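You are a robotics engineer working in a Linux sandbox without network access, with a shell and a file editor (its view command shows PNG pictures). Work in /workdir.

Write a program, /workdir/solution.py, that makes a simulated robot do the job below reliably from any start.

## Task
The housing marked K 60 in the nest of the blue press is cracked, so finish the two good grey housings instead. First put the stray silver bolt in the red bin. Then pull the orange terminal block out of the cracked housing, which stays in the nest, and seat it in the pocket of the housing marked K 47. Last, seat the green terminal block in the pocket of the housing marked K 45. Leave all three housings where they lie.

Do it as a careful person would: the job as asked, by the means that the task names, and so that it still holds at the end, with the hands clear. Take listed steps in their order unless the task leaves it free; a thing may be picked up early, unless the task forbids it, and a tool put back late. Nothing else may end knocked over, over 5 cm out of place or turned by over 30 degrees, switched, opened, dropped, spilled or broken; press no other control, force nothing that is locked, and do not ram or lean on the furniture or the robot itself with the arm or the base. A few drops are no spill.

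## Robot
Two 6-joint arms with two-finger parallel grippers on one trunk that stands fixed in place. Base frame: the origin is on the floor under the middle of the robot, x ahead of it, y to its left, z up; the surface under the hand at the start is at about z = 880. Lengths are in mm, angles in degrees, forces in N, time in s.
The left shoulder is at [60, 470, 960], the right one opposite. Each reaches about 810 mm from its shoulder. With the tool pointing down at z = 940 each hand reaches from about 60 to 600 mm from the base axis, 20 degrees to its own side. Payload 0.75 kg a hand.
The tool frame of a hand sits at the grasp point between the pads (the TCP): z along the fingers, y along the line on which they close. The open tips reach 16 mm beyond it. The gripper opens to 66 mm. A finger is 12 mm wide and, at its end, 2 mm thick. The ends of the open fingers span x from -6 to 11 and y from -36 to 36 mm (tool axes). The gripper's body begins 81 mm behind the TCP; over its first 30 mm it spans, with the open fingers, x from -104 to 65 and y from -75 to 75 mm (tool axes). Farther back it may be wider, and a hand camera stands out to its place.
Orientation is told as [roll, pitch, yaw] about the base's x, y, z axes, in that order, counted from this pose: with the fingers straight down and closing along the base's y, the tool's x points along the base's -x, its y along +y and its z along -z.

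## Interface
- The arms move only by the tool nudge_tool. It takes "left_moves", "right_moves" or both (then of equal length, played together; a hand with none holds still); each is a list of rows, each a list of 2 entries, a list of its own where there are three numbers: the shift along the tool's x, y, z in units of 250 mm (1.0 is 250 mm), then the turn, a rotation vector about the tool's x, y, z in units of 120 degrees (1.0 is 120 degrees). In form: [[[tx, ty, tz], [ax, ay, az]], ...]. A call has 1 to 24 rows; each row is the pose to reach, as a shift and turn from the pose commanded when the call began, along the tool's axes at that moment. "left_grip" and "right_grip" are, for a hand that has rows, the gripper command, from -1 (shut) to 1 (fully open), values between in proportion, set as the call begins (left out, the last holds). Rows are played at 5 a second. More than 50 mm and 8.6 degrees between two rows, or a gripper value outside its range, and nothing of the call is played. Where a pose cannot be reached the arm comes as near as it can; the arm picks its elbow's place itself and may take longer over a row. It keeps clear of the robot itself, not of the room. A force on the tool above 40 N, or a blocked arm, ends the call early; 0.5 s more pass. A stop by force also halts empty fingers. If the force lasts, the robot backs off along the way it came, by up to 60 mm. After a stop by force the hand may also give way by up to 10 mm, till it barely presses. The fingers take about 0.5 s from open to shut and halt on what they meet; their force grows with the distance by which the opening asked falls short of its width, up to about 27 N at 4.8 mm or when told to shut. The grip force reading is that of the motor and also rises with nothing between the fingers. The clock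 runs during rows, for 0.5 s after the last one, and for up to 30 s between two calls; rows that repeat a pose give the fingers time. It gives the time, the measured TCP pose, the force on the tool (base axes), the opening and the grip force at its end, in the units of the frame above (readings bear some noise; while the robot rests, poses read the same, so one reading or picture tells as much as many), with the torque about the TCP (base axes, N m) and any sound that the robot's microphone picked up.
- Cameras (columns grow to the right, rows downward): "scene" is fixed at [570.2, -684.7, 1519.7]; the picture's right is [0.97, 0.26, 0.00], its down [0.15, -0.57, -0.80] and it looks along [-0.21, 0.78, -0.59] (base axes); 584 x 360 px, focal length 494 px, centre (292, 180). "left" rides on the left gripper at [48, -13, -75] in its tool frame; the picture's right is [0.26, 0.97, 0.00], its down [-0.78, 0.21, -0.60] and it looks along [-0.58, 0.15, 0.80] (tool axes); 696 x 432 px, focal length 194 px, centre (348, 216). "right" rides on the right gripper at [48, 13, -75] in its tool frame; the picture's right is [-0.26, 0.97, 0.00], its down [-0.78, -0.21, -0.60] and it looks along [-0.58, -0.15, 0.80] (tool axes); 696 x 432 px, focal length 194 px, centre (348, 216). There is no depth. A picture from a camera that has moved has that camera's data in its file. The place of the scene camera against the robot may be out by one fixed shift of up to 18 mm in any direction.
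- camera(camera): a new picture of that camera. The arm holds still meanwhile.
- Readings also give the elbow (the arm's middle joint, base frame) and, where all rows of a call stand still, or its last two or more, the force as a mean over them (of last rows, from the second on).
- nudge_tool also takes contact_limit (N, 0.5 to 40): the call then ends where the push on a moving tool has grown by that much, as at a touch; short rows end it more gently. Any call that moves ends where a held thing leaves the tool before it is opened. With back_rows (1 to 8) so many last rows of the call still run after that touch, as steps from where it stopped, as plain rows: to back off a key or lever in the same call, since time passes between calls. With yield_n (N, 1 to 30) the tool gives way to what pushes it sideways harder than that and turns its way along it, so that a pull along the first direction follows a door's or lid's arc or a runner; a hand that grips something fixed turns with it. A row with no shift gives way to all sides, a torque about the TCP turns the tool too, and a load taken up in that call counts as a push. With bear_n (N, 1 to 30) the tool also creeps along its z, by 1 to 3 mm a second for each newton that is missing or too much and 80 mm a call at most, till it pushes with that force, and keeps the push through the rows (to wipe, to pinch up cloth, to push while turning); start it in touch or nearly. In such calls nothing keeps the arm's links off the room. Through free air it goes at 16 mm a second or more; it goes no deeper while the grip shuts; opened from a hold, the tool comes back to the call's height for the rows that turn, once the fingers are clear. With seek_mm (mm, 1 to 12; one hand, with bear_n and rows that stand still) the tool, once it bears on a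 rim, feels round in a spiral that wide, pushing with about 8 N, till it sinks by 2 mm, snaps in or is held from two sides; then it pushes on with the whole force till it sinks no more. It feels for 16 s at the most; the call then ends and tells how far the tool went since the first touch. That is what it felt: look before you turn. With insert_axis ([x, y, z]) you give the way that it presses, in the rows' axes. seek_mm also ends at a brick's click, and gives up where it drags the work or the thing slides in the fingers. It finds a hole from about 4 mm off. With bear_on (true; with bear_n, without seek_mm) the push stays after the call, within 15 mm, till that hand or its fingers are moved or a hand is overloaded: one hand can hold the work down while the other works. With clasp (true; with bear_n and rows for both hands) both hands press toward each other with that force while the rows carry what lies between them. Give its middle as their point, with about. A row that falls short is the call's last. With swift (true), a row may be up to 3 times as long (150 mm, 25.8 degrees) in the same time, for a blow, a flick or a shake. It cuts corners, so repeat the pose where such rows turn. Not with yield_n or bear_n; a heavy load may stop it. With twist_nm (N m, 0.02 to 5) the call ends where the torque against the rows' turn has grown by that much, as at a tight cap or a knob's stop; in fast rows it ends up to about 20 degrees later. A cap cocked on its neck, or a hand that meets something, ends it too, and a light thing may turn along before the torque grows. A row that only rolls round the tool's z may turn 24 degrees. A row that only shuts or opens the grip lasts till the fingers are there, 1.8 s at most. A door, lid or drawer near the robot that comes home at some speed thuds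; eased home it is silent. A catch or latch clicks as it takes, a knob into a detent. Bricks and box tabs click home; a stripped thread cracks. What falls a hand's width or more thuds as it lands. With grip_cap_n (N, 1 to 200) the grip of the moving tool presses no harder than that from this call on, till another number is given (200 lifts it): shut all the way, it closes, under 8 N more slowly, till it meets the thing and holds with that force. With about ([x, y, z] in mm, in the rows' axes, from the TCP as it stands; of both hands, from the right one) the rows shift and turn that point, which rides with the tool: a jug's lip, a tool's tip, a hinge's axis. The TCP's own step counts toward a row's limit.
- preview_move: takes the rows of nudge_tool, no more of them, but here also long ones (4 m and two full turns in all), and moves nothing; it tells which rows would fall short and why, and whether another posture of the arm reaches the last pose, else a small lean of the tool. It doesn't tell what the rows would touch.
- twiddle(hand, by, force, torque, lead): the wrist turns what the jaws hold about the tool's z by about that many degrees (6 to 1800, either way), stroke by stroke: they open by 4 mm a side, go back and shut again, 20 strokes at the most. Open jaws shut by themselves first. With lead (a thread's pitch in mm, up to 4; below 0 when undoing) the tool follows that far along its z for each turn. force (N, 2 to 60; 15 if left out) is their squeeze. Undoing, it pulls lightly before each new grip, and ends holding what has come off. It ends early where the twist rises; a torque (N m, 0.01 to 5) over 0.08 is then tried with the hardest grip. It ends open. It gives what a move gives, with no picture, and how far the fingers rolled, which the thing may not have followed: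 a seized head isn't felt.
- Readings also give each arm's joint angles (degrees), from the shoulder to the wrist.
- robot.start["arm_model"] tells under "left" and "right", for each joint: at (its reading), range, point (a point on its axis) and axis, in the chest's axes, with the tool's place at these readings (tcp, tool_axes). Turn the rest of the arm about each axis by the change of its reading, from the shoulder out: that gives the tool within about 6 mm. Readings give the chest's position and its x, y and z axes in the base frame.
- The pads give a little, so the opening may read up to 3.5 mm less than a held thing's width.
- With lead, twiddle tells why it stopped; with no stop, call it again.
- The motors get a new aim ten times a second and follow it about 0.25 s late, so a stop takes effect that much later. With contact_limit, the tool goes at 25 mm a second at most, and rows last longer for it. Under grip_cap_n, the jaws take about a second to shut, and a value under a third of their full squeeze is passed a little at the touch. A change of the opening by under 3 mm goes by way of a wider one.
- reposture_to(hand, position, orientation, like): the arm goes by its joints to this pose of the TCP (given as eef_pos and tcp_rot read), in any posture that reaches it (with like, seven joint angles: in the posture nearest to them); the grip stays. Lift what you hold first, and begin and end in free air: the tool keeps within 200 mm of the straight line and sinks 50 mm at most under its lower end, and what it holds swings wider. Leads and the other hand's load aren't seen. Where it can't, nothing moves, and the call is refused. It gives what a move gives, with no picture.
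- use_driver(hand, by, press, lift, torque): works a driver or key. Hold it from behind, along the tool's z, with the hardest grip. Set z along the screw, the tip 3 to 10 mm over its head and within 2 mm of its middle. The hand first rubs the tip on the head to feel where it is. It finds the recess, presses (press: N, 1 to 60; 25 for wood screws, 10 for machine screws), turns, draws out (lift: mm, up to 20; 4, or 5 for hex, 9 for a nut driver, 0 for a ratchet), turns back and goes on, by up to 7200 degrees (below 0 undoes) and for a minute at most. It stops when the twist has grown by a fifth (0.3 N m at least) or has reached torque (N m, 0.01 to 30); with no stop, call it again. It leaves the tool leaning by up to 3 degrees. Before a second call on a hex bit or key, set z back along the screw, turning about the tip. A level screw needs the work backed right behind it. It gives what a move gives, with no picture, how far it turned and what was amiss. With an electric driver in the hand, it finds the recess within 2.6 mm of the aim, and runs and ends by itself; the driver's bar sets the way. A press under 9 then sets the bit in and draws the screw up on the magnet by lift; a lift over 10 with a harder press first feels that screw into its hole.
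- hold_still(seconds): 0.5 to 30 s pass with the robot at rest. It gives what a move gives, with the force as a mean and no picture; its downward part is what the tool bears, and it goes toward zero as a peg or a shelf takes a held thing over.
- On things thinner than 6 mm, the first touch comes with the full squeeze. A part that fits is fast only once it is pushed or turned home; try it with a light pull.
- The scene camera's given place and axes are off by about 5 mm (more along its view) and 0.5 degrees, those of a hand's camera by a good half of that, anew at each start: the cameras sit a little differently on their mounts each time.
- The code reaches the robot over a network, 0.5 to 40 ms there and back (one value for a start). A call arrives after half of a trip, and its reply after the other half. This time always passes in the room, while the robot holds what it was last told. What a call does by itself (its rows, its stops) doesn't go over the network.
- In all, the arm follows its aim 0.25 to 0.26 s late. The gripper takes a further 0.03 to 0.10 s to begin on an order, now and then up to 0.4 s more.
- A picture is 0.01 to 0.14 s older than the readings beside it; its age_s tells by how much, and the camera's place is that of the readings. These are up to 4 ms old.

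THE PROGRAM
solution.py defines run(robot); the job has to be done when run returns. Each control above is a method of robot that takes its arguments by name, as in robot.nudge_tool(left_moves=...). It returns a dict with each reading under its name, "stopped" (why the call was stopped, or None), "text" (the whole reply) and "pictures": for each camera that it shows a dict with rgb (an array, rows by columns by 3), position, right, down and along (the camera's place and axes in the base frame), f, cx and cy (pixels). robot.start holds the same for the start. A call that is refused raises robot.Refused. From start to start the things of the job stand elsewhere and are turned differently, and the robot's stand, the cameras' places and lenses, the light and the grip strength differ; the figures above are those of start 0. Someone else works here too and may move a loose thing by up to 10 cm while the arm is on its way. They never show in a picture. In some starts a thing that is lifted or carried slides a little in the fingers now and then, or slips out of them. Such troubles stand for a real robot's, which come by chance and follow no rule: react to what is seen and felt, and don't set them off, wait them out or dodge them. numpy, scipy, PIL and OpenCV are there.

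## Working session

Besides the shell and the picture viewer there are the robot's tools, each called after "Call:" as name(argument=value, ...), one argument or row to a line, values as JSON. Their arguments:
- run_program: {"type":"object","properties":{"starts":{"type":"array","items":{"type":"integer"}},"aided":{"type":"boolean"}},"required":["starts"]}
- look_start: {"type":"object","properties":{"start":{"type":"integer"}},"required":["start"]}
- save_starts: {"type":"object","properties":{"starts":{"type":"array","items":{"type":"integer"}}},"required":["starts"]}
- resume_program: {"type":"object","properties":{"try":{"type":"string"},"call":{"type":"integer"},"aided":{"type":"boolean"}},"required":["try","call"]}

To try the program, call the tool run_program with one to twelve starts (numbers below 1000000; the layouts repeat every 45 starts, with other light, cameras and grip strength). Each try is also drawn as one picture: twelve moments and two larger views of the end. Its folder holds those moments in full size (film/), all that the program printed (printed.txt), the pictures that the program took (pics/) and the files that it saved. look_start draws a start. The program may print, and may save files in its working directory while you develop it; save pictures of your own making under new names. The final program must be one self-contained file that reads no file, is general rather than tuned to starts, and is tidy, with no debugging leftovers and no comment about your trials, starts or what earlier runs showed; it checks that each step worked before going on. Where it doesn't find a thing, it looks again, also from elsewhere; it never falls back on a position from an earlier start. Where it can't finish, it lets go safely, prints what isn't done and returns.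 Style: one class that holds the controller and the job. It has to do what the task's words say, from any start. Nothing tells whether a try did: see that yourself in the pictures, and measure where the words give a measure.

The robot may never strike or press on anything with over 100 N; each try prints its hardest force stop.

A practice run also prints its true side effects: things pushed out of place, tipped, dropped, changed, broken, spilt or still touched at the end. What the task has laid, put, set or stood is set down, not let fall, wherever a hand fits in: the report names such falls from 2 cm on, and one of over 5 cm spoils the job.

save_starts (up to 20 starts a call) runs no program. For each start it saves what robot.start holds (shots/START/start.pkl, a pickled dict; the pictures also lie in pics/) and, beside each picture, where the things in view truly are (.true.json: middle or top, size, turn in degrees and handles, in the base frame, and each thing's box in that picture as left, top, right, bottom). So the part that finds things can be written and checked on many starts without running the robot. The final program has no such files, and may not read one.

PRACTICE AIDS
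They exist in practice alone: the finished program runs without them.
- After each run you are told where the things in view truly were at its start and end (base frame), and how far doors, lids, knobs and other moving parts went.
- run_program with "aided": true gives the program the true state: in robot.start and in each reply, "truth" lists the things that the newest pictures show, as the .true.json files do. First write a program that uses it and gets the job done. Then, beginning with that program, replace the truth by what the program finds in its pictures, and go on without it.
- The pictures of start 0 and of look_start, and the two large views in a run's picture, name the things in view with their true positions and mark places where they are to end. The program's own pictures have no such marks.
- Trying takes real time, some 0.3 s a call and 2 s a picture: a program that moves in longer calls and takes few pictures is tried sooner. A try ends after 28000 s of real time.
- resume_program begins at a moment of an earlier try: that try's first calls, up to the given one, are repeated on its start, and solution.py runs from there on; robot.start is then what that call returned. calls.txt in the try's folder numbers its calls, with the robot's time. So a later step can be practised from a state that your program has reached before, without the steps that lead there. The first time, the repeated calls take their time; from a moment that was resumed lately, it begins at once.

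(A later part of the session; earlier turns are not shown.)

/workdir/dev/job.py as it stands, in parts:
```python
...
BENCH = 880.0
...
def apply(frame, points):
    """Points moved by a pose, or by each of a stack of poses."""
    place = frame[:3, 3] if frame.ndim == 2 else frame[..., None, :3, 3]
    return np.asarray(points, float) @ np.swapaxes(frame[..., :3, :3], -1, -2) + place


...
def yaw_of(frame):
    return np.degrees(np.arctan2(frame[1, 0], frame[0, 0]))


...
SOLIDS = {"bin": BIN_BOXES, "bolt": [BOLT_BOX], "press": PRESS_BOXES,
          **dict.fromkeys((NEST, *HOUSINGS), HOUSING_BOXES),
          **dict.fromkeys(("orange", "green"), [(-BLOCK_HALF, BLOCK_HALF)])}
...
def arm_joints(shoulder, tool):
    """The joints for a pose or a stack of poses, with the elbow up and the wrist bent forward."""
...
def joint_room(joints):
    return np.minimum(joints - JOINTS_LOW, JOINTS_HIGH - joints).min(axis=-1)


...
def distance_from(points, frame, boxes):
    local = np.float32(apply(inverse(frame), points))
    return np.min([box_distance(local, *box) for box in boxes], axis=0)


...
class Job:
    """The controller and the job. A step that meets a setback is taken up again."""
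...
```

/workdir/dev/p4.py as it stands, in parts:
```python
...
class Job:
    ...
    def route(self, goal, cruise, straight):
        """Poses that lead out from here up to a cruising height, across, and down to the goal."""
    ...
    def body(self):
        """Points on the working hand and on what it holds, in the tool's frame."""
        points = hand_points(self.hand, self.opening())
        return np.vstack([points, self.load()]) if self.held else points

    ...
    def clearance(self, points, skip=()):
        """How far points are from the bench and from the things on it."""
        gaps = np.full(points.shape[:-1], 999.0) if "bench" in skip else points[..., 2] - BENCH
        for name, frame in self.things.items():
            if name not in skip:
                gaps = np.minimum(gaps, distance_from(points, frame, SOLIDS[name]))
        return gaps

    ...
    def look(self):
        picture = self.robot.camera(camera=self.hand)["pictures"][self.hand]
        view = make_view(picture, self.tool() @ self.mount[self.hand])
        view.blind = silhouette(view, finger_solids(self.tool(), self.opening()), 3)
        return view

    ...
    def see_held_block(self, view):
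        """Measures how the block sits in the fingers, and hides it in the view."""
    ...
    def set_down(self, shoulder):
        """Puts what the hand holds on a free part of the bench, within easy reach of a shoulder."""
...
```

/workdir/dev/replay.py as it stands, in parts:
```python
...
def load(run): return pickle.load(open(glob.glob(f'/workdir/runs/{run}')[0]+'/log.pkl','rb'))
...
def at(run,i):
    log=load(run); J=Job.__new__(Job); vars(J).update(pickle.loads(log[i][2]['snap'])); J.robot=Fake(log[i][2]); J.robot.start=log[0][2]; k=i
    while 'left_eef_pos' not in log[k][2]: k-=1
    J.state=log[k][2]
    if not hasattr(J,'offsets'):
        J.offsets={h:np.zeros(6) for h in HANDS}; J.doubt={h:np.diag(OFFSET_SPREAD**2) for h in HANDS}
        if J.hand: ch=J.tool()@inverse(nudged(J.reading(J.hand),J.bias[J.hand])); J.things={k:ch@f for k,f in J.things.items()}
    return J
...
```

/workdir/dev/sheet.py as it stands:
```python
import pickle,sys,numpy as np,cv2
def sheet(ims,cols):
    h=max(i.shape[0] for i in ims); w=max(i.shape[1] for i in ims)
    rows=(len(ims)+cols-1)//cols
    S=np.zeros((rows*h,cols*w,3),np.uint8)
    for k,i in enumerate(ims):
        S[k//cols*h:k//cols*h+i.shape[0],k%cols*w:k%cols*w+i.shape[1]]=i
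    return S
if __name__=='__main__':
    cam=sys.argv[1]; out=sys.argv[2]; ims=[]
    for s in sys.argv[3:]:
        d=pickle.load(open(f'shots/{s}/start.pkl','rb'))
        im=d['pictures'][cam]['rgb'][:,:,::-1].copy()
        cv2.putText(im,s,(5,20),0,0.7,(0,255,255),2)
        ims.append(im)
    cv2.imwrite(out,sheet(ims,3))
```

Call:
run_program(
  starts=[145,154,160,140,142,183,188,190,197,199],
  aided=true,
)

```text
start 145: the program ran to its end; ended at 185 s after 129 calls; force stops 0; side effects: none; picture: runs/030_start145/film.png
truly, at the start (base frame, mm): bolt middle [424.0, -160.0, 899.0], turned -118.0 degrees; red reject bin middle [306.0, -37.0, 920.0], turned -168.0 degrees; terminal block middle [658.0, -28.0, 931.0], turned -90.0 degrees; K 47 pocket top [418.0, -209.0, 888.0], turned -90.0 degrees; terminal block middle [622.0, 104.0, 893.0], turned -96.0 degrees; K 45 pocket top [380.0, 237.0, 888.0], turned 48.0 degrees; switch housing middle [386.0, 261.0, 892.0], turned 48.0 degrees; switch housing middle [430.0, -231.0, 892.0], turned -90.0 degrees; press lever middle [679.0, -32.0, 1196.0], turned to -0.0 degrees (shut 0.0, open 70.0); press ram middle [684.0, -77.0, 1074.0], slid to -0.0 (shut -1.0, open 52.0); marking die middle [684.0, -77.0, 987.0], slid to -0.0 (shut 0.0, open 11.0)
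truly, at the end (base frame, mm): bolt middle [424.0, -160.0, 899.0], turned -118.0 degrees; red reject bin middle [306.0, -37.0, 920.0], turned -168.0 degrees; terminal block middle [418.0, -209.0, 901.0], turned -90.0 degrees; K 47 pocket top [418.0, -209.0, 888.0], turned -90.0 degrees; terminal block middle [622.0, 104.0, 893.0], turned -96.0 degrees; K 45 pocket top [380.0, 237.0, 888.0], turned 48.0 degrees; switch housing middle [386.0, 261.0, 892.0], turned 48.0 degrees; test fixture clamp middle [638.0, -513.0, 1064.0], turned to 0.0 degrees (shut 90.0, open 0.0); switch housing middle [430.0, -231.0, 892.0], turned -90.0 degrees; test fixture tilting table middle [693.0, -487.0, 1010.0], turned to 0.0 degrees (shut 0.0, open 65.0)
truly, parts that move: press lever turns from 0 (shut) to 70 (open) degrees: -0 at the start, -0 to -0 on the way, -0 at the end; press ram slides from -1 (shut) to 52 (open) mm: -0 at the start, -0 to -0 on the way, -0 at the end; marking die slides from 0 (shut) to 11 (open) mm: -0 at the start, -0 to -0 on the way, -0 at the end; test fixture clamp turns from 90 (shut) to 0 (open) degrees: 0 at the start, 0 to 0 on the way, 0 at the end; test fixture tilting table turns from 0 (shut) to 65 (open) degrees: 0 at the start, 0 to 0 on the way, 0 at the end; test fixture clamp spindle slides from 0 (shut) to 8 (open) mm: 0 at the start, 0 to 0 on the way, 0 at the end
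Setback: orange: no hand can get a grip
Setback: orange: slipped out of the fingers
Setback: orange: not where it was
Setback: orange: not where it was
The job is done.

start 154: the program ran to its end; ended at 560 s after 245 calls; force stops 0; side effects: none; picture: runs/030_start154/film.png
truly, at the start (base frame, mm): bolt middle [424.0, -160.0, 899.0], turned -118.0 degrees; red reject bin middle [306.0, -22.0, 920.0], turned 90.0 degrees; terminal block middle [658.0, -28.0, 931.0], turned -90.0 degrees; K 47 pocket top [418.0, -209.0, 888.0], turned -90.0 degrees; terminal block middle [656.0, 175.0, 893.0], turned 84.0 degrees; K 45 pocket top [346.0, 259.0, 888.0], turned 21.0 degrees; switch housing middle [362.0, 278.0, 892.0], turned 21.0 degrees; switch housing middle [430.0, -231.0, 892.0], turned -90.0 degrees; press lever middle [679.0, -32.0, 1196.0], turned to -0.0 degrees (shut 0.0, open 70.0); press ram middle [684.0, -77.0, 1074.0], slid to -0.0 (shut -1.0, open 52.0)
truly, at the end (base frame, mm): bolt middle [423.0, -160.0, 899.0], turned -118.0 degrees; red reject bin middle [317.0, 74.0, 920.0], turned 89.0 degrees; terminal block middle [594.0, -174.0, 893.0], turned -51.0 degrees; K 47 pocket top [418.0, -209.0, 888.0], turned -90.0 degrees; terminal block middle [656.0, 175.0, 893.0], turned 84.0 degrees; K 45 pocket top [346.0, 259.0, 888.0], turned 21.0 degrees; switch housing middle [430.0, -231.0, 892.0], turned -90.0 degrees; switch housing middle [362.0, 278.0, 892.0], turned 21.0 degrees; test fixture clamp spindle middle [638.0, -498.0, 1044.0], slid to 0.0 (shut 0.0, open 8.0); test fixture clamp middle [638.0, -513.0, 1064.0], turned to 0.0 degrees (shut 90.0, open 0.0)
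truly, parts that move: press lever turns from 0 (shut) to 70 (open) degrees: -0 at the start, -0 to -0 on the way, -0 at the end; press ram slides from -1 (shut) to 52 (open) mm: -0 at the start, -0 to -0 on the way, -0 at the end; test fixture clamp turns from 90 (shut) to 0 (open) degrees: 0 at the start, 0 to 0 on the way, 0 at the end; test fixture tilting table turns from 0 (shut) to 65 (open) degrees: 0 at the start, 0 to 0 on the way, 0 at the end; marking die slides from 0 (shut) to 11 (open) mm: -0 at the start, -0 to -0 on the way, -0 at the end; test fixture clamp spindle slides from 0 (shut) to 8 (open) mm: 0 at the start, 0 to 0 on the way, 0 at the end; test fixture clamp pad slides from 0 (shut) to 3 (open) mm: -0 at the start, -0 to -0 on the way, -0 at the end
Setback: orange: slipped out of the fingers
Setback: the orange block is not to be seen
Setback: orange: not where it was
Setback: orange: not where it was
Setback: orange: not where it was
Setback: orange: not where it was
Setback: orange: not where it was
Setback: orange: not where it was
Setback: orange: not where it was
Setback: orange: not where it was
Setback: orange: not where it was
Setback: orange: not where it was
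Setback: orange: not where it was
Not done: seating the orange block in K 47; seating the green block in K 45

start 160: the program ran to its end; ended at 263 s after 175 calls; force stops 0; side effects: none; picture: runs/030_start160/film.png
truly, at the start (base frame, mm): bolt middle [424.0, -160.0, 899.0], turned -118.0 degrees; red reject bin middle [317.0, -1.0, 920.0], turned -178.0 degrees; terminal block middle [658.0, -28.0, 931.0], turned -90.0 degrees; K 47 pocket top [418.0, -209.0, 888.0], turned -90.0 degrees; terminal block middle [535.0, 96.0, 893.0], turned 98.0 degrees; K 45 pocket top [306.0, 190.0, 888.0], turned -94.0 degrees; switch housing middle [317.0, 167.0, 892.0], turned -94.0 degrees; switch housing middle [430.0, -231.0, 892.0], turned -90.0 degrees; press lever middle [679.0, -32.0, 1196.0], turned to -0.0 degrees (shut 0.0, open 70.0); press ram middle [684.0, -77.0, 1074.0], slid to -0.0 (shut -1.0, open 52.0); marking die middle [684.0, -77.0, 987.0], slid to -0.0 (shut 0.0, open 11.0)
truly, at the end (base frame, mm): bolt middle [424.0, -147.0, 888.0], turned -134.0 degrees; red reject bin middle [317.0, -1.0, 920.0], turned -178.0 degrees; terminal block middle [417.0, -208.0, 901.0], turned -91.0 degrees; K 47 pocket top [417.0, -209.0, 888.0], turned -90.0 degrees; terminal block middle [535.0, 96.0, 893.0], turned 98.0 degrees; K 45 pocket top [306.0, 190.0, 888.0], turned -94.0 degrees; test fixture clamp middle [638.0, -513.0, 1064.0], turned to 0.0 degrees (shut 90.0, open 0.0); switch housing middle [429.0, -231.0, 892.0], turned -90.0 degrees; test fixture tilting table middle [693.0, -487.0, 1010.0], turned to 0.0 degrees (shut 0.0, open 65.0); switch housing middle [317.0, 167.0, 892.0], turned -94.0 degrees
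truly, parts that move: press lever turns from 0 (shut) to 70 (open) degrees: -0 at the start, -0 to -0 on the way, -0 at the end; press ram slides from -1 (shut) to 52 (open) mm: -0 at the start, -0 to -0 on the way, -0 at the end; marking die slides from 0 (shut) to 11 (open) mm: -0 at the start, -0 to -0 on the way, -0 at the end; test fixture tilting table turns from 0 (shut) to 65 (open) degrees: 0 at the start, 0 to 0 on the way, 0 at the end; air valve turns from 0 (shut) to 90 (open) degrees: 90 at the start, 90 to 90 on the way, 90 at the end; test fixture clamp turns from 90 (shut) to 0 (open) degrees: 0 at the start, 0 to 0 on the way, 0 at the end
Setback: orange: slipped out of the fingers
Setback: orange: slipped out of the fingers
The job is done.

start 140: the program ran to its end; ended at 106 s after 72 calls; force stops 0; side effects: none; picture: runs/030_start140/film.png
truly, at the start (base frame, mm): bolt middle [424.0, -260.0, 899.0], turned -118.0 degrees; red reject bin middle [288.0, -84.0, 920.0], turned 90.0 degrees; terminal block middle [658.0, -128.0, 931.0], turned -90.0 degrees; K 47 pocket top [418.0, -309.0, 888.0], turned -90.0 degrees; terminal block middle [532.0, 0.0, 893.0], turned -26.0 degrees; K 45 pocket top [348.0, 114.0, 888.0], turned -174.0 degrees; switch housing middle [430.0, -331.0, 892.0], turned -90.0 degrees; press lever middle [679.0, -132.0, 1196.0], turned to -0.0 degrees (shut 0.0, open 70.0); press ram middle [684.0, -177.0, 1074.0], slid to -0.0 (shut -1.0, open 52.0); switch housing middle [327.0, 100.0, 892.0], turned -174.0 degrees
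truly, at the end (base frame, mm): bolt middle [424.0, -260.0, 899.0], turned -118.0 degrees; red reject bin middle [288.0, -84.0, 920.0], turned 90.0 degrees; terminal block middle [419.0, -308.0, 901.0], turned -90.0 degrees; K 47 pocket top [418.0, -309.0, 888.0], turned -90.0 degrees; terminal block middle [532.0, 0.0, 893.0], turned -26.0 degrees; K 45 pocket top [348.0, 114.0, 888.0], turned -174.0 degrees; switch housing middle [430.0, -331.0, 892.0], turned -90.0 degrees; test fixture clamp middle [638.0, -613.0, 1064.0], turned to 0.0 degrees (shut 90.0, open 0.0); test fixture tilting table middle [693.0, -587.0, 1010.0], turned to 0.0 degrees (shut 0.0, open 65.0); switch housing middle [327.0, 100.0, 892.0], turned -174.0 degrees
truly, parts that move: press lever turns from 0 (shut) to 70 (open) degrees: -0 at the start, -0 to -0 on the way, -0 at the end; press ram slides from -1 (shut) to 52 (open) mm: -0 at the start, -0 to -0 on the way, -0 at the end; test fixture clamp turns from 90 (shut) to 0 (open) degrees: 0 at the start, 0 to 0 on the way, 0 at the end; test fixture tilting table turns from 0 (shut) to 65 (open) degrees: 0 at the start, 0 to 0 on the way, 0 at the end; marking die slides from 0 (shut) to 11 (open) mm: -0 at the start, -0 to -0 on the way, -0 at the end; test fixture clamp pad slides from 0 (shut) to 3 (open) mm: -0 at the start, -0 to -0 on the way, -0 at the end
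Setback: orange: slipped out of the fingers
The job is done.

start 142: the program ran to its end; ended at 444 s after 183 calls; force stops 0; side effects: none; picture: runs/030_start142/film.png
truly, at the start (base frame, mm): bolt middle [424.0, -210.0, 899.0], turned -118.0 degrees; red reject bin middle [382.0, -51.0, 920.0], turned 17.0 degrees; terminal block middle [658.0, -78.0, 931.0], turned -90.0 degrees; K 47 pocket top [418.0, -259.0, 888.0], turned -90.0 degrees; terminal block middle [532.0, 263.0, 893.0], turned -34.0 degrees; K 45 pocket top [423.0, 143.0, 888.0], turned 45.0 degrees; switch housing middle [430.0, 167.0, 892.0], turned 45.0 degrees; switch housing middle [430.0, -281.0, 892.0], turned -90.0 degrees; press lever middle [679.0, -82.0, 1196.0], turned to -0.0 degrees (shut 0.0, open 70.0); press ram middle [684.0, -127.0, 1074.0], slid to -0.0 (shut -1.0, open 52.0)
truly, at the end (base frame, mm): bolt middle [424.0, -210.0, 899.0], turned -118.0 degrees; red reject bin middle [382.0, -51.0, 920.0], turned 17.0 degrees; terminal block middle [658.0, -78.0, 931.0], turned -90.0 degrees; K 47 pocket top [418.0, -259.0, 888.0], turned -90.0 degrees; terminal block middle [428.0, -76.0, 902.0], turned 79.0 degrees; K 45 pocket top [423.0, 143.0, 888.0], turned 45.0 degrees; switch housing middle [430.0, -281.0, 892.0], turned -90.0 degrees; test fixture clamp middle [638.0, -563.0, 1064.0], turned to 0.0 degrees (shut 90.0, open 0.0); switch housing middle [430.0, 167.0, 892.0], turned 45.0 degrees; test fixture tilting table middle [693.0, -537.0, 1010.0], turned to 0.0 degrees (shut 0.0, open 65.0)
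truly, parts that move: press lever turns from 0 (shut) to 70 (open) degrees: -0 at the start, -0 to -0 on the way, -0 at the end; press ram slides from -1 (shut) to 52 (open) mm: -0 at the start, -0 to -0 on the way, -0 at the end; test fixture tilting table turns from 0 (shut) to 65 (open) degrees: 0 at the start, 0 to 0 on the way, 0 at the end; marking die slides from 0 (shut) to 11 (open) mm: -0 at the start, -0 to -0 on the way, -0 at the end; test fixture clamp turns from 90 (shut) to 0 (open) degrees: 0 at the start, 0 to 0 on the way, 0 at the end
Setback: green: slipped out of the fingers
Setback: green: not where it was
Setback: green: not where it was
Setback: green: not where it was
Setback: green: not where it was
Setback: green: not where it was
Setback: green: not where it was
Setback: green: no hand can get a grip
Setback: green: not where it was
Setback: green: not where it was
Setback: green: not where it was
Setback: green: not where it was
Setback: green: not where it was
Setback: green: not where it was
Setback: green: no hand can get a grip
Setback: green: no hand can get a grip
Setback: green: not where it was
Setback: green: not where it was
Setback: green: no hand can get a grip
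Setback: green: not where it was
Not done: seating the green block in K 45

start 183: the program ran to its end; ended at 261 s after 173 calls; force stops 0; side effects: none; picture: runs/030_start183/film.png
truly, at the start (base frame, mm): bolt middle [424.0, -160.0, 899.0], turned -118.0 degrees; red reject bin middle [341.0, -28.0, 920.0], turned 90.0 degrees; terminal block middle [658.0, -28.0, 931.0], turned -90.0 degrees; K 47 pocket top [418.0, -209.0, 888.0], turned -90.0 degrees; terminal block middle [566.0, 210.0, 893.0], turned -87.0 degrees; K 45 pocket top [377.0, 200.0, 888.0], turned 131.0 degrees; switch housing middle [354.0, 209.0, 892.0], turned 131.0 degrees; switch housing middle [430.0, -231.0, 892.0], turned -90.0 degrees; press lever middle [679.0, -32.0, 1196.0], turned to -0.0 degrees (shut 0.0, open 70.0); press ram middle [684.0, -77.0, 1074.0], slid to -0.0 (shut -1.0, open 52.0)
truly, at the end (base frame, mm): bolt middle [341.0, -33.0, 892.0], turned -118.0 degrees; red reject bin middle [342.0, -29.0, 920.0], turned 89.0 degrees; terminal block middle [415.0, -210.0, 901.0], turned -87.0 degrees; K 47 pocket top [416.0, -210.0, 888.0], turned -89.0 degrees; terminal block middle [566.0, 210.0, 893.0], turned -87.0 degrees; K 45 pocket top [377.0, 200.0, 888.0], turned 131.0 degrees; test fixture clamp middle [638.0, -513.0, 1064.0], turned to 0.0 degrees (shut 90.0, open 0.0); switch housing middle [354.0, 209.0, 892.0], turned 131.0 degrees; switch housing middle [428.0, -232.0, 892.0], turned -89.0 degrees; test fixture tilting table middle [693.0, -487.0, 1010.0], turned to 0.0 degrees (shut 0.0, open 65.0)
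truly, parts that move: press lever turns from 0 (shut) to 70 (open) degrees: -0 at the start, -0 to -0 on the way, -0 at the end; press ram slides from -1 (shut) to 52 (open) mm: -0 at the start, -0 to -0 on the way, -0 at the end; test fixture clamp turns from 90 (shut) to 0 (open) degrees: 0 at the start, 0 to 0 on the way, 0 at the end; test fixture tilting table turns from 0 (shut) to 65 (open) degrees: 0 at the start, 0 to 0 on the way, 0 at the end; marking die slides from 0 (shut) to 11 (open) mm: -0 at the start, -0 to -0 on the way, -0 at the end; test fixture clamp spindle slides from 0 (shut) to 8 (open) mm: 0 at the start, 0 to 0 on the way, 0 at the end
Setback: orange: slipped out of the fingers
Setback: orange: slipped out of the fingers
The job is done.

start 188: the program ran to its end; ended at 113 s after 78 calls; force stops 0; side effects: none; picture: runs/030_start188/film.png
truly, at the start (base frame, mm): bolt middle [424.0, -210.0, 899.0], turned -118.0 degrees; red reject bin middle [355.0, -64.0, 920.0], turned 144.0 degrees; terminal block middle [658.0, -78.0, 931.0], turned -90.0 degrees; K 47 pocket top [418.0, -259.0, 888.0], turned -90.0 degrees; terminal block middle [524.0, 159.0, 893.0], turned 9.0 degrees; K 45 pocket top [375.0, 171.0, 888.0], turned -55.0 degrees; switch housing middle [430.0, -281.0, 892.0], turned -90.0 degrees; press ram middle [684.0, -127.0, 1074.0], slid to -0.0 (shut -1.0, open 52.0); press lever middle [679.0, -82.0, 1196.0], turned to -0.0 degrees (shut 0.0, open 70.0); switch housing middle [397.0, 160.0, 892.0], turned -55.0 degrees; cracked housing middle [670.0, -100.0, 922.0], turned -90.0 degrees
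truly, at the end (base frame, mm): bolt middle [424.0, -210.0, 899.0], turned -118.0 degrees; red reject bin middle [355.0, -64.0, 920.0], turned 144.0 degrees; terminal block middle [658.0, -78.0, 931.0], turned -90.0 degrees; K 47 pocket top [418.0, -259.0, 888.0], turned -90.0 degrees; terminal block middle [372.0, 171.0, 901.0], turned -55.0 degrees; K 45 pocket top [373.0, 171.0, 888.0], turned -55.0 degrees; switch housing middle [430.0, -281.0, 892.0], turned -90.0 degrees; test fixture clamp middle [638.0, -563.0, 1064.0], turned to 0.0 degrees (shut 90.0, open 0.0); test fixture tilting table middle [693.0, -537.0, 1010.0], turned to 0.0 degrees (shut 0.0, open 65.0); switch housing middle [395.0, 160.0, 892.0], turned -55.0 degrees
truly, parts that move: press ram slides from -1 (shut) to 52 (open) mm: -0 at the start, -0 to -0 on the way, -0 at the end; press lever turns from 0 (shut) to 70 (open) degrees: -0 at the start, -0 to -0 on the way, -0 at the end; test fixture clamp turns from 90 (shut) to 0 (open) degrees: 0 at the start, 0 to 0 on the way, 0 at the end; test fixture tilting table turns from 0 (shut) to 65 (open) degrees: 0 at the start, 0 to 0 on the way, 0 at the end; marking die slides from 0 (shut) to 11 (open) mm: -0 at the start, -0 to -0 on the way, -0 at the end
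Setback: green: slipped out of the fingers
The job is done.

start 190: the program ran to its end; ended at 116 s after 79 calls; force stops 0; side effects: none; picture: runs/030_start190/film.png
truly, at the start (base frame, mm): bolt middle [424.0, -160.0, 899.0], turned -118.0 degrees; red reject bin middle [306.0, -37.0, 920.0], turned -168.0 degrees; terminal block middle [658.0, -28.0, 931.0], turned -90.0 degrees; K 47 pocket top [418.0, -209.0, 888.0], turned -90.0 degrees; terminal block middle [622.0, 104.0, 893.0], turned -96.0 degrees; K 45 pocket top [380.0, 237.0, 888.0], turned 48.0 degrees; switch housing middle [386.0, 261.0, 892.0], turned 48.0 degrees; switch housing middle [430.0, -231.0, 892.0], turned -90.0 degrees; press lever middle [679.0, -32.0, 1196.0], turned to -0.0 degrees (shut 0.0, open 70.0); press ram middle [684.0, -77.0, 1074.0], slid to -0.0 (shut -1.0, open 52.0)
truly, at the end (base frame, mm): bolt middle [424.0, -160.0, 899.0], turned -118.0 degrees; red reject bin middle [306.0, -37.0, 920.0], turned -168.0 degrees; terminal block middle [658.0, -28.0, 931.0], turned -90.0 degrees; K 47 pocket top [418.0, -209.0, 888.0], turned -90.0 degrees; terminal block middle [381.0, 238.0, 901.0], turned 48.0 degrees; K 45 pocket top [380.0, 237.0, 888.0], turned 48.0 degrees; switch housing middle [386.0, 261.0, 892.0], turned 48.0 degrees; test fixture clamp middle [638.0, -513.0, 1064.0], turned to 0.0 degrees (shut 90.0, open 0.0); switch housing middle [430.0, -231.0, 892.0], turned -90.0 degrees; test fixture tilting table middle [693.0, -487.0, 1010.0], turned to 0.0 degrees (shut 0.0, open 65.0)
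truly, parts that move: press lever turns from 0 (shut) to 70 (open) degrees: -0 at the start, -0 to -0 on the way, -0 at the end; press ram slides from -1 (shut) to 52 (open) mm: -0 at the start, -0 to -0 on the way, -0 at the end; test fixture clamp turns from 90 (shut) to 0 (open) degrees: 0 at the start, 0 to 0 on the way, 0 at the end; test fixture tilting table turns from 0 (shut) to 65 (open) degrees: 0 at the start, 0 to 0 on the way, 0 at the end; marking die slides from 0 (shut) to 11 (open) mm: -0 at the start, -0 to -0 on the way, -0 at the end
Setback: green: slipped out of the fingers
The job is done.

start 197: the program ran to its end; ended at 134 s after 76 calls; force stops 0; side effects: none; picture: runs/030_start197/film.png
truly, at the start (base frame, mm): bolt middle [424.0, -160.0, 899.0], turned -118.0 degrees; red reject bin middle [387.0, -17.0, 920.0], turned -89.0 degrees; terminal block middle [658.0, -28.0, 931.0], turned -90.0 degrees; K 47 pocket top [418.0, -209.0, 888.0], turned -90.0 degrees; terminal block middle [527.0, 257.0, 893.0], turned 5.0 degrees; K 45 pocket top [343.0, 198.0, 888.0], turned -105.0 degrees; switch housing middle [349.0, 174.0, 892.0], turned -105.0 degrees; switch housing middle [430.0, -231.0, 892.0], turned -90.0 degrees; press lever middle [679.0, -32.0, 1196.0], turned to -0.0 degrees (shut 0.0, open 70.0); press ram middle [684.0, -77.0, 1074.0], slid to -0.0 (shut -1.0, open 52.0)
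truly, at the end (base frame, mm): bolt middle [377.0, -39.0, 891.0], turned -151.0 degrees; red reject bin middle [387.0, -17.0, 920.0], turned -89.0 degrees; terminal block middle [658.0, -28.0, 931.0], turned -90.0 degrees; K 47 pocket top [418.0, -209.0, 888.0], turned -90.0 degrees; terminal block middle [527.0, 257.0, 893.0], turned 5.0 degrees; K 45 pocket top [343.0, 198.0, 888.0], turned -105.0 degrees; test fixture clamp middle [638.0, -513.0, 1064.0], turned to 0.0 degrees (shut 90.0, open 0.0); switch housing middle [430.0, -231.0, 892.0], turned -90.0 degrees; switch housing middle [349.0, 174.0, 892.0], turned -105.0 degrees; test fixture tilting table middle [693.0, -487.0, 1010.0], turned to 0.0 degrees (shut 0.0, open 65.0)
truly, parts that move: press lever turns from 0 (shut) to 70 (open) degrees: -0 at the start, -0 to -0 on the way, -0 at the end; press ram slides from -1 (shut) to 52 (open) mm: -0 at the start, -0 to -0 on the way, -0 at the end; test fixture clamp turns from 90 (shut) to 0 (open) degrees: 0 at the start, 0 to 0 on the way, 0 at the end; test fixture tilting table turns from 0 (shut) to 65 (open) degrees: 0 at the start, 0 to 0 on the way, 0 at the end; marking die slides from 0 (shut) to 11 (open) mm: -0 at the start, -0 to -0 on the way, -0 at the end
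Setback: bolt: slipped out of the fingers
The job is done.

start 199: the program ran to its end; ended at 132 s after 75 calls; force stops 0; side effects: none; picture: runs/030_start199/film.png
truly, at the start (base frame, mm): bolt middle [424.0, -160.0, 899.0], turned -118.0 degrees; red reject bin middle [306.0, -22.0, 920.0], turned 90.0 degrees; terminal block middle [658.0, -28.0, 931.0], turned -90.0 degrees; K 47 pocket top [418.0, -209.0, 888.0], turned -90.0 degrees; terminal block middle [656.0, 175.0, 893.0], turned 84.0 degrees; K 45 pocket top [346.0, 259.0, 888.0], turned 21.0 degrees; switch housing middle [362.0, 278.0, 892.0], turned 21.0 degrees; switch housing middle [430.0, -231.0, 892.0], turned -90.0 degrees; press lever middle [679.0, -32.0, 1196.0], turned to -0.0 degrees (shut 0.0, open 70.0); press ram middle [684.0, -77.0, 1074.0], slid to -0.0 (shut -1.0, open 52.0)
truly, at the end (base frame, mm): bolt middle [319.0, -8.0, 890.0], turned -114.0 degrees; red reject bin middle [306.0, -22.0, 920.0], turned 90.0 degrees; terminal block middle [658.0, -28.0, 931.0], turned -90.0 degrees; K 47 pocket top [420.0, -206.0, 888.0], turned -90.0 degrees; terminal block middle [656.0, 175.0, 893.0], turned 84.0 degrees; K 45 pocket top [346.0, 259.0, 888.0], turned 21.0 degrees; switch housing middle [362.0, 278.0, 892.0], turned 21.0 degrees; test fixture clamp middle [638.0, -513.0, 1064.0], turned to 0.0 degrees (shut 90.0, open 0.0); test fixture clamp spindle middle [638.0, -498.0, 1044.0], slid to 0.0 (shut 0.0, open 8.0); switch housing middle [432.0, -228.0, 892.0], turned -90.0 degrees; test fixture tilting table middle [693.0, -487.0, 1010.0], turned to 0.0 degrees (shut 0.0, open 65.0)
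truly, parts that move: press lever turns from 0 (shut) to 70 (open) degrees: -0 at the start, -0 to -0 on the way, -0 at the end; press ram slides from -1 (shut) to 52 (open) mm: -0 at the start, -0 to -0 on the way, -0 at the end; test fixture tilting table turns from 0 (shut) to 65 (open) degrees: 0 at the start, 0 to 0 on the way, 0 at the end; marking die slides from 0 (shut) to 11 (open) mm: -0 at the start, -0 to -0 on the way, -0 at the end; test fixture clamp spindle slides from 0 (shut) to 8 (open) mm: 0 at the start, 0 to 0 on the way, 0 at the end; test fixture clamp turns from 90 (shut) to 0 (open) degrees: 0 at the start, 0 to 0 on the way, 0 at the end
Setback: bolt: slipped out of the fingers
The job is done.
```

```bash
cd /workdir/dev; ./sm 030_start154 | head -24; ./tr 030_start154 44 60;  echo; ./tr 030_start154 150 175
```

```text
 1 TRUE bolt [ 424 -160 899 -118 64]
 1 TRUE terminal block [656 175 893 84 0]
 1 TRUE switch housing [ 430 -231 892 -90 0]
 11 > pull_orange t=28
 13 > pick orange (orange,K 60) t=32
 28 > set_down [ 59.9 -470. 960.1] t=48
 32 XX travel orange: slipped out of the fingers
 35 TRUE terminal block [558 -16 893 -89 180]
 42 > pick orange (orange) t=75
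 58 > set_down [ 59.9 -470. 960.1] t=90
 60 !! nudge_tool ['right hand out of reach, approached as far as the arm can: row 3 (row 
 62 !! nudge_tool ['right hand out of reach, approached as far as the arm can: row 6 (row 
 70 !! nudge_tool ['heard: thud']
 72 !! nudge_tool ["right hand out of reach, approached as far as the arm can: row 8 (row 
 74 TRUE terminal block [ 594 -174 893 -51 90]
 75 !! nudge_tool ["right hand out of reach, approached as far as the arm can: row 5 (row 
113 !! nudge_tool ['right hand out of reach, approached as far as the arm can: row 4 (row 
119 TRUE red reject bin [310 11 920 90 0]
120 !! nudge_tool ["right hand out of reach, approached as far as the arm can: row 10 (row
122 TRUE red reject bin [317 74 920 89 0]
123 !! nudge_tool ["right hand out of reach, approached as far as the arm can: row 1 (row 
124 !! nudge_tool ['right hand out of reach, approached as far as the arm can: row 3 (row 
125 !! nudge_tool ["right hand out of reach, approached as far as the arm can: row 2 (row 
128 !! nudge_tool ['right hand out of reach, approached as far as the arm can: row 19 (row
 44 see_block True <571 -31 893.7 y-91 t180> [0.80 92 17]
 44 ranked_grasps ('orange',) {hand=right pose=<-0 10 -20.3 y90 t50> opening=51.00 cost=14.59}
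 44 ranked_grasps ('orange', 'bin') {hand=right pose=<-0 10 -20.3 y90 t50> opening=51.00 cost=14.59}
 46 move <546 -30 964.0 y179 t130> 15 err [-0.8 -0.5 0.3] q [ 53 55 42 -43 57 66]
 47 see_block True <571 -31 893.2 y-90 t180> [0.76 87 18]
 48 move <561 -31 938.5 y180 t130> 15 err [-0.9 0. 0.2] q [ 52 59 40 -44 55 68]
 49 see_block True <570 -31 893.2 y-89 t180> [0.65 75 6]
 50 move <560 -31 923.5 y-179 t130> 15 err [-0.5 -0.7 -1.7] q [ 52 59 43 -44 52 69]
 51 see_block True <571 -31 892.9 y-90 t180> [0.56 64 -3]
 52 move <561 -31 913.2 y-180 t130> 5 err [-0.9 0. -2. ] q [ 52 60 44 -45 51 70]
 53 see_block True <571 -31 893.0 y-89 t180> [0.84 56 0]
 54 move <561 -31 913.3 y-179 t130> 5 err [ 0.7 -0.1 -1. ] q [ 52 60 44 -46 51 70]
 55 see_block True <571 -31 892.9 y-89 t180> [0.78 52 0]
 58 see_held_block False [ 9.5 0. 20.2 -39.1 39.1 -83.7] [0.82 55 0]
 58 > set_down [ 59.9 -470. 960.1] t=90
 60 !! nudge_tool ['right hand out of reach, approached as far as the arm can: row 3 (row 3: the arm is stretched; short by 16.0 mm and 4.0 degrees)']

150 !! nudge_tool ['right hand out of reach, approached as far as the arm can: row 6 (row 6: joint 6 at its end (1 is at the shoulder); short by 26.0 mm and 6.0 degrees)'
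151 travel <313 -470 1126.1 y180 t180> err [-44.1 204.1 11.3] q [ 84 -24 124 -74 73 173]
152 travel <495 177 1011.0 y150 t180> err [-0.5 -1. 2.8] q [-34 48 33 2 99 -4]
153 see_block False <520 160 895.0 y0 t0> [0.00 0 -15]
154 travel <529 194 1010.4 y75 t150> err [ 0.7 1.3 -0.2] q [-20 48 39 -27 91 84]
155 see_block False <520 160 895.0 y0 t0> [0.02 2 -15]
155 see_block False <520 160 895.0 y0 t0> [0.02 2 -15]
157 travel <475 134 1008.4 y-150 t135> err [-1.5 -0.1 0.2] q [-54 41 56 47 81 -91]
158 see_block False <520 160 895.0 y0 t0> [0.02 2 -15]
158 see_block False <520 160 895.0 y0 t0> [0.02 2 -15]
159 travel <332 157 1011.0 y120 t180> err [ 0.8 0.3 -0.9] q [-49 22 74 2 84 11]
160 see_block False <330 160 895.0 y0 t0> [0.13 14 -7]
161 travel <326 144 1011.2 y-105 t165> err [ 0.8 -0.5 0.6] q [ -56 30 64 14 97 -130]
162 see_block False <330 160 895.0 y0 t0> [0.10 11 -13]
162 see_block False <330 160 895.0 y0 t0> [0.08 9 -13]
164 travel <355 185 1010.4 y45 t150> err [-0.3 0.2 1. ] q [-30 25 76 -27 89 108]
165 see_housing False <346 253 900.0 y20 t0> [0.10 23 -25]
165 see_block False <330 160 895.0 y0 t0> [0.01 1 -15]
165 see_housing False <346 253 900.0 y20 t0> [0.10 23 -25]
165 see_block False <330 160 895.0 y0 t0> [0.01 1 -15]
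166 travel <523 329 1011.0 y165 t180> err [-0.1 1.3 -1. ] q [-17 37 52 2 92 -2]
167 see_block False <520 330 895.0 y0 t0> [0.15 16 -7]
168 travel <532 342 1011.2 y45 t165> err [-0.2 -0.7 0.6] q [-10 46 39 -10 105 123]
169 see_block False <520 330 895.0 y0 t0> [0.12 13 -6]
169 see_block False <520 330 895.0 y0 t0> [0.12 13 -6]
171 travel <511 296 1010.4 y-105 t150> err [ 0.5 -1.8 0.2] q [ -33 42 49 31 98 -106]
172 see_block False <520 330 895.0 y0 t0> [0.24 33 -12]
172 see_block False <520 330 895.0 y0 t0> [0.24 33 -12]
173 travel <333 328 1011.0 y150 t180> err [-0.3 -0.6 -0.9] q [-28 2 99 2 80 2]
174 see_block False <330 330 895.0 y0 t0> [0.16 17 -2]
175 travel <345 338 1011.2 y30 t165> err [-0.5 0.1 -1.2] q [-18 10 92 -9 90 133]
```

```bash
cd /workdir/dev; ./tr 030_start142 30 62
```

```text
 30 XX travel green: slipped out of the fingers
 30 > seat green K 45 t=60
 30 > find_loose_block green t=60
 30 > park t=60
 31 travel <313 470 1126.0 y180 t180> err [ 1. 1. -0.4] q [ 0 -8 86 -2 103 0]
 32 travel <397 -42 1011.2 y-135 t165> err [ 0.6 -1.2 -1.6] q [52 39 49 -2 77 7]
 33 TRUE terminal block [428 -76 902 79 90]
 33 find_block -> {pose=<448 -71 887.8 y26 t68> share=0.79 count=50 marks=0.00 cover=0.90 score=1.62 sure=True}
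 33 see_block False <448 -71 887.8 y26 t68> [0.68 42 0]
 34 travel <427 -93 1011.0 y-135 t180> err [ 0.7 -1.5 -0.4] q [ 46 49 32 0 100 1]
 35 find_block -> {pose=<430 -71 898.8 y56 t102> share=0.92 count=58 marks=0.00 cover=0.88 score=1.72 sure=True}
 35 see_block False <430 -71 898.8 y56 t102> [0.92 58 0]
 36 travel <412 -62 1010.4 y150 t150> err [-0.5 0.7 -0.2] q [ 60 49 37 -30 94 87]
 37 find_block -> {pose=<449 -90 885.7 y-23 t90> share=0.76 count=48 marks=0.00 cover=0.84 score=1.52 sure=True}
 37 see_block False <449 -90 885.7 y-23 t90> [0.69 38 0]
 37 see_block True <447 -89 886.8 y-24 t91> [0.65 41 0]
 37 > pick green (green) t=78
 37 ranked_grasps ('green',) {hand=right pose=<-26 4 0.0 y-95 t90> opening=39.80 cost=13.36}
 37 ranked_grasps ('green', 'bin') {hand=right pose=<-27 -0 5.4 y-0 t120> opening=40.60 cost=6.16}
 39 move <426 -80 959.7 y155 t147> 15 err [ 0.5 -1.1 -0.4] q [ 58 44 56 -34 77 89]
 40 find_block -> {pose=<456 -92 883.0 y-65 t127> share=0.73 count=40 marks=0.00 cover=0.83 score=1.48 sure=True}
 40 see_block False <450 -84 894.0 y0 t0> [0.45 25 0]
 40 XX pick green: not where it was
 41 > seat green K 45 t=87
 41 > find_loose_block green t=87
 42 travel <427 -106 1011.0 y-135 t180> err [ 0.3 -0.3 -0.7] q [45 46 37 0 97 0]
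 44 find_block -> {pose=<430 -71 901.0 y49 t86> share=0.95 count=53 marks=0.00 cover=0.88 score=1.75 sure=True}
 44 see_block False <430 -71 901.0 y49 t86> [0.78 43 0]
 45 travel <419 -66 1010.4 y150 t150> err [ 0. -0.5 -3.4] q [ 59 49 38 -30 93 87]
 46 find_block -> {pose=<444 -91 885.4 y-62 t63> share=0.76 count=42 marks=0.00 cover=0.82 score=1.51 sure=True}
 46 see_block False <444 -91 885.4 y-62 t63> [0.68 43 0]
 46 see_block True <444 -91 885.7 y-60 t63> [0.64 35 0]
 46 > pick green (green) t=97
 46 ranked_grasps ('green',) {hand=right pose=<-27 -3 0.0 y-70 t90> opening=39.80 cost=15.00}
 46 ranked_grasps ('green', 'bin') {hand=right pose=<-7 -3 21.3 y-158 t140> opening=47.93 cost=7.69}
 47 travel <416 -74 989.6 y-115 t153> err [ 1.2 0. -1.7] q [ 58 43 51 -27 81 -3]
 48 find_block -> {pose=<435 -71 904.0 y-144 t74> share=0.81 count=47 marks=0.00 cover=0.88 score=1.61 sure=True}
 48 see_block False <441 -71 894.0 y0 t0> [0.54 43 -4]
 48 XX pick green: not where it was
 49 > seat green K 45 t=107
 49 > find_loose_block green t=107
 50 travel <419 -93 1011.0 y-135 t180> err [ 0.2 -0.3 1.1] q [46 47 35 -1 98 2]
 51 find_block -> {pose=<432 -71 905.6 y-145 t102> share=0.92 count=58 marks=0.00 cover=0.85 score=1.69 sure=True}
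 51 see_block False <432 -71 905.6 y-145 t102> [0.84 46 0]
 52 travel <458 -102 1010.4 y-60 t150> err [ 0.7 -1.7 0.9] q [ 32 49 36 29 93 -86]
 53 find_block -> {pose=<414 -54 886.3 y137 t59> share=0.70 count=42 marks=0.00 cover=0.83 score=1.45 sure=True}
 53 see_block False <414 -54 886.3 y137 t59> [0.50 30 0]
 53 see_block True <414 -54 886.2 y137 t59> [0.63 38 0]
 53 > pick green (green) t=114
 53 ranked_grasps ('green',) {hand=right pose=<-26 -0 10.3 y-0 t140> opening=40.60 cost=5.17}
 53 ranked_grasps ('green', 'bin') {hand=left pose=<-6 0 20.0 y-0 t170> opening=40.60 cost=0.21}
 55 travel <400 -67 992.8 y154 t158> err [ 1. -0. -2.3] q [ 55 34 64 -16 66 83]
 56 find_block -> {pose=<453 -81 883.6 y3 t107> share=0.78 count=49 marks=0.00 cover=0.86 score=1.56 sure=True}
 56 see_block False <446 -80 894.0 y0 t0> [0.25 29 -12]
 56 XX pick green: not where it was
 56 > seat green K 45 t=123
 56 > find_loose_block green t=123
 57 travel <424 -103 1011.0 y-135 t180> err [-0. 0.1 0.3] q [45 46 37 0 98 0]
 58 find_block -> {pose=<429 -71 901.3 y56 t88> share=0.96 count=54 marks=0.00 cover=0.89 score=1.77 sure=True}
 58 see_block False <429 -71 901.3 y56 t88> [0.84 46 0]
 59 travel <415 -62 1010.4 y150 t150> err [-0.8 0.3 0.4] q [ 60 49 37 -30 94 87]
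 60 find_block -> {pose=<449 -94 882.9 y-51 t76> share=0.80 count=44 marks=0.00 cover=0.82 score=1.54 sure=True}
 60 see_block False <449 -94 882.9 y-51 t76> [0.65 36 0]
 60 see_block True <449 -94 882.8 y-51 t77> [0.84 46 0]
 60 > pick green (green) t=134
 60 ranked_grasps ('green',) {hand=right pose=<-25 7 2.6 y-106 t96> opening=47.13 cost=21.69}
 60 ranked_grasps ('green', 'bin') {hand=left pose=<-25 0 9.5 y180 t115> opening=40.60 cost=6.70}
 61 travel <411 -90 985.4 y126 t148> err [-1.8 1. 3.8] q [ 59 51 38 -31 100 109]
 62 see_block True <444 -92 885.3 y-53 t75> [0.67 37 0]
 62 ranked_grasps ('green',) {hand=right pose=<-25 7 2.6 y-106 t96> opening=47.13 cost=20.83}
 62 ranked_grasps ('green', 'bin') {hand=right pose=<-27 -0 8.0 y-0 t130> opening=40.60 cost=5.48}
```

```bash
cd /workdir/dev; awk '$1>=58 && $1<=80' ../runs/030_start154/trace.txt | sed 's/  */ /g' | cut -c1-330; grep -l "out of reach" ../runs/0[12][0-9]_*/trace.txt | tr '\n' ' '; python - <<'E'
from replay import *
L=load('030_start154')
for i in (59,60,61): print(i,L[i][0],L[i][2].get('stopped'),L[i][2]['text'][:900],'\n')
E
```

```text
 58 see_held_block False [ 9.5 0. 20.2 -39.1 39.1 -83.7] [0.82 55 0]
 58 > set_down [ 59.9 -470. 960.1] t=90
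 60 !! nudge_tool ['right hand out of reach, approached as far as the arm can: row 3 (row 3: the arm is stretched; short by 16.0 mm and 4.0 degrees)']
 61 travel <500 -395 942.6 y105 t140> err [ 42.7 87.4 139.4] q [ 18 45 24 6 108 64]
 61 > lay_down <498 -387 902.6 y105 t140> t=99
 62 !! nudge_tool ['right hand out of reach, approached as far as the arm can: row 6 (row 6: the arm is stretched; short by 10.0 mm and 2.0 degrees)']
 62 move <498 -387 927.6 y105 t140> err [-21.4 197.5 238.5] q [ 46 50 3 -31 116 51]
 65 move <498 -387 910.6 y105 t140> 8 err [-10.3 190.2 251.2] q [ 44 49 6 -30 114 51]
 69 > release 14 t=134
 70 !! nudge_tool ['heard: thud']
 71 > seat orange K 47 t=139
 71 > find_loose_block orange t=139
 72 !! nudge_tool ["right hand out of reach, approached as far as the arm can: row 8 (row 8: the arm would meet the robot's body; short by 8.0 mm and 2.0 degrees)"]
 73 travel <475 -216 1215.0 y-150 t150> err [-418.1 69.8 -111.4] q [126 -11 120 -72 75 16]
 74 TRUE terminal block [ 594 -174 893 -51 90]
 74 see_block False <496 -203 1139.6 y0 t0> [0.00 0 0]
 74 see_bin True <323 -26 880.0 y-2 t0> [0.91 80 0]
 75 !! nudge_tool ["right hand out of reach, approached as far as the arm can: row 5 (row 5: the arm would meet the robot's body; short by 4.0 mm and 1.0 degrees)"]
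 77 travel <499 -202 1011.0 y-150 t180> err [-256. 187.9 119.3] q [ 81 21 61 -29 76 -27]
 78 see_housing False <422 -221 901.1 y-87 t0> [0.00 0 0]
 78 see_block False <496 -203 895.0 y0 t0> [0.00 0 0]
 78 see_bin True <317 -32 880.0 y-2 t0> [0.62 62 0]
 80 travel <505 -238 1010.4 y-75 t150> err [-228.6 216.5 133.7] q [ 64 33 34 6 97 -122]
../runs/021_start0/trace.txt ../runs/021_start15/trace.txt 59 nudge_tool None time_s: 96.8
left_eef_pos: [310.1, 477.2, 1131.8]
left_tcp_rot: [2.1, -0.4, 0.8]
left_contact_force: [1.7, 0.6, 0.4]
left_moment: [0.03, 0.02, 0.04]
left_opening: 66.0
left_finger_force: 0.1
left_joint angles: [0.0, -19.3, 0.0, 96.1, -2.2, 102.9, 0.3]
left_elbow: [15.9, 470.6, 1264.3]
right_eef_pos: [519.2, -248.6, 1124.4]
right_tcp_rot: [5.5, -4.6, -36.9]
right_contact_force: [2.1, 0.8, -5.2]
right_moment: [0.03, -0.23, -0.04]
right_opening: 36.3
right_finger_force: 21.9
right_joint angles: [26.3, 41.3, 0.0, 12.6, -1.8, 119.1, 62.0]
right_elbow: [275.3, -360.1, 1144.6]
right joints allow a turn about the tool's z of: [0.0, 0.0]
chest position: [-0.1, 0.0, 960.1]
chest axes: [[1.0, 0.0, 0.0], [0.0, 1.0, 0.0], [0.0, 0.0, 1.0]] 

60 nudge_tool None time_s: 97.9
left_eef_pos: [310.1, 477.2, 1131.8]
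left_tcp_rot: [2.1, -0.4, 0.8]
left_contact_force: [1.4, 0.1, -0.4]
left_moment: [0.0, 0.0, -0.05]
left_opening: 66.0
left_finger_force: 0.0
left_joint angles: [0.0, -19.3, 0.0, 96.1, -2.2, 102.9, 0.3]
left_elbow: [15.9, 470.6, 1264.3]
right_eef_pos: [522.3, -280.6, 1118.2]
right_tcp_rot: [5.1, 3.2, -43.0]
right_contact_force: [16.9, 6.0, 4.0]
right_moment: [-0.23, 0.26, 0.01]
right_opening: 36.3
right_finger_force: 22.6
right_joint angles: [20.2, 39.8, 0.0, 16.9, 6.0, 120.1, 66.4]
right_elbow: [282.2, -387.5, 1148.6]
right hand out of reach, approached as far as the arm can: row 3 (row 3: the arm is stretched; short by 16.0 mm and 4.0 degrees)
right joints allow a turn about the tool's z of: [100.0, -240.0]
chest position: [-0.1, 0.0, 960.1]
chest axes: [[1.0, 0.0, 0.0], [0.0, 1.0, 0.0], [0.0, 0.0, 1.0]] 

61 nudge_tool None time_s: 99.0
left_eef_pos: [310.1, 477.2, 1131.8]
left_tcp_rot: [2.1, -0.4, 0.8]
left_contact_force: [1.5, 0.2, -0.2]
left_moment: [0.0, 0.03, 0.02]
left_opening: 66.0
left_finger_force: 0.0
left_joint angles: [0.0, -19.3, 0.0, 96.1, -2.2, 102.9, 0.3]
left_elbow: [15.9, 470.6, 1264.3]
right_eef_pos: [536.9, -293.9, 1084.3]
right_tcp_rot: [5.4, 3.5, -43.7]
right_contact_force: [31.3, 11.1, 13.7]
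right_moment: [-0.03, 0.32, 0.02]
right_opening: 36.3
right_finger_force: 22.0
right_joint angles: [18.0, 34.0, 0.0, 35.0, 6.0, 107.8, 63.9]
right_elbow: [265.8, -406.1, 1175.9]
right joints allow a turn about the tool's z of: [110.0, -230.0]
chest position: [-0.1, 0.0, 960.1]
chest axes: [[1.0, 0.0, 0.0], [0.0, 1.0, 0.0], [0.0, 0.0, 1.0]] 
```

```bash
cd /workdir/dev; cat > t47.py <<'E'
from replay import *
import sys
J=at('030_start154',58); v=J.look(); J.see_held_block(v)
class Stop(Exception): pass
def travel(s,goal):
    for straight, cruise in product((25, -15), range(35 if s.held else 105, 230, 20)):
        way = s.route(goal, BENCH + cruise, straight)
        places = apply(way, s.body())
        gaps = s.clearance(places).min(axis=1)
        leaving, arriving = (gaps[end] + np.abs(places - places[end]).max(axis=(1, 2)) / 5 for end in (0, -1))
        sh = np.minimum(30, np.minimum(leaving, arriving) - 4) - gaps
        q=arm_joints(s.shoulder[s.hand],way)
        k=sh.argmax()
        who=min(s.things,key=lambda n:distance_from(places[k],s.things[n],SOLIDS[n]).min())
        print(straight,cruise,round(sh.max(),1),k,len(way),way[k,:3,3].round(),who,round(gaps.min()),'room',round(joint_room(q).min()),q[:,2].min().round(),q[:,4].max().round())
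    raise Stop
Job.travel=travel
try: J.set_down(J.shoulder['right'])
except Stop: pass
print({k:(v[:3,3].round(),round(yaw_of(v))) for k,v in J.things.items()})
E
python t47.py; grep -h "out of reach" ../runs/021*/trace.txt | cut -c1-200; cat ../runs/02[4578]_*/trace.txt | grep -o "err \[[^]]*\]" | tr -d '[]' | awk '{d=sqrt($2*$2+$3*$3+$4*$4); print int(d/2)*2}' | sort -n | uniq -c
```

```text
25 35 51.5 11 24 [ 566. -259.  946.] press -21 room 20 40.0 88.0
25 55 47.3 14 26 [ 556. -287.  962.] press -17 room 20 38.0 89.0
25 75 37.2 17 29 [ 544. -307.  982.] press -7 room 20 38.0 93.0
25 95 29.1 20 32 [ 537. -327. 1001.] press 1 room 20 38.0 96.0
25 115 21.9 22 34 [ 533. -342. 1021.] press 8 room 18 36.0 100.0
25 135 11.8 25 37 [ 530. -360. 1040.] press 18 room 14 32.0 104.0
25 155 5.9 35 40 [ 507. -420. 1019.] press 24 room 9 26.0 109.0
25 175 5.8 38 43 [ 507. -421. 1020.] press 24 room -1 16.0 113.0
25 195 5.6 41 46 [ 507. -421. 1020.] press 24 room -17 0.0 121.0
25 215 5.6 44 48 [ 505. -411. 1001.] press 24 room -17 0.0 125.0
-15 35 43.0 12 26 [ 560. -252.  946.] press -13 room 20 41.0 88.0
-15 55 36.2 14 28 [ 549. -265.  963.] press -6 room 20 41.0 89.0
-15 75 28.8 17 30 [ 537. -293.  982.] press 1 room 20 41.0 93.0
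-15 95 22.7 20 33 [ 531. -313. 1002.] press 7 room 20 41.0 96.0
-15 115 14.0 23 36 [ 527. -331. 1021.] press 16 room 18 41.0 100.0
-15 135 8.5 2 39 [538. -31. 959.] bin 20 room 14 36.0 104.0
-15 155 8.6 2 42 [537. -31. 960.] bin 20 room 9 31.0 109.0
-15 175 8.6 2 45 [537. -31. 960.] bin 20 room 5 22.0 113.0
-15 195 8.6 2 48 [537. -31. 960.] bin 20 room -5 12.0 118.0
-15 215 8.6 2 50 [537. -31. 960.] bin 20 room -17 0.0 124.0
{'press': (array([673., -44., 930.]), -91), 'K 60': (array([673., -44., 930.]), -91), 'bin': (array([310., -29., 881.]), -2), 'green': (array([659., 166., 895.]), 0), 'K 45': (array([346., 254., 900.]), 20), 'K 47': (array([ 422., -221.,  901.]), -87)}
288     !! nudge_tool ["right hand out of reach, approached as far as the arm can: row 1 (row 1: the arm can't take that pose from this posture; short by 0.0 mm and 3.0 degrees)"]
193     !! nudge_tool ["left hand out of reach, approached as far as the arm can: row 1 (row 1: the arm can't take that pose from this posture; short by 0.0 mm and 3.0 degrees)"]
   1595 0
    888 2
    174 4
     35 6
      9 8
      5 10
      2 12
```

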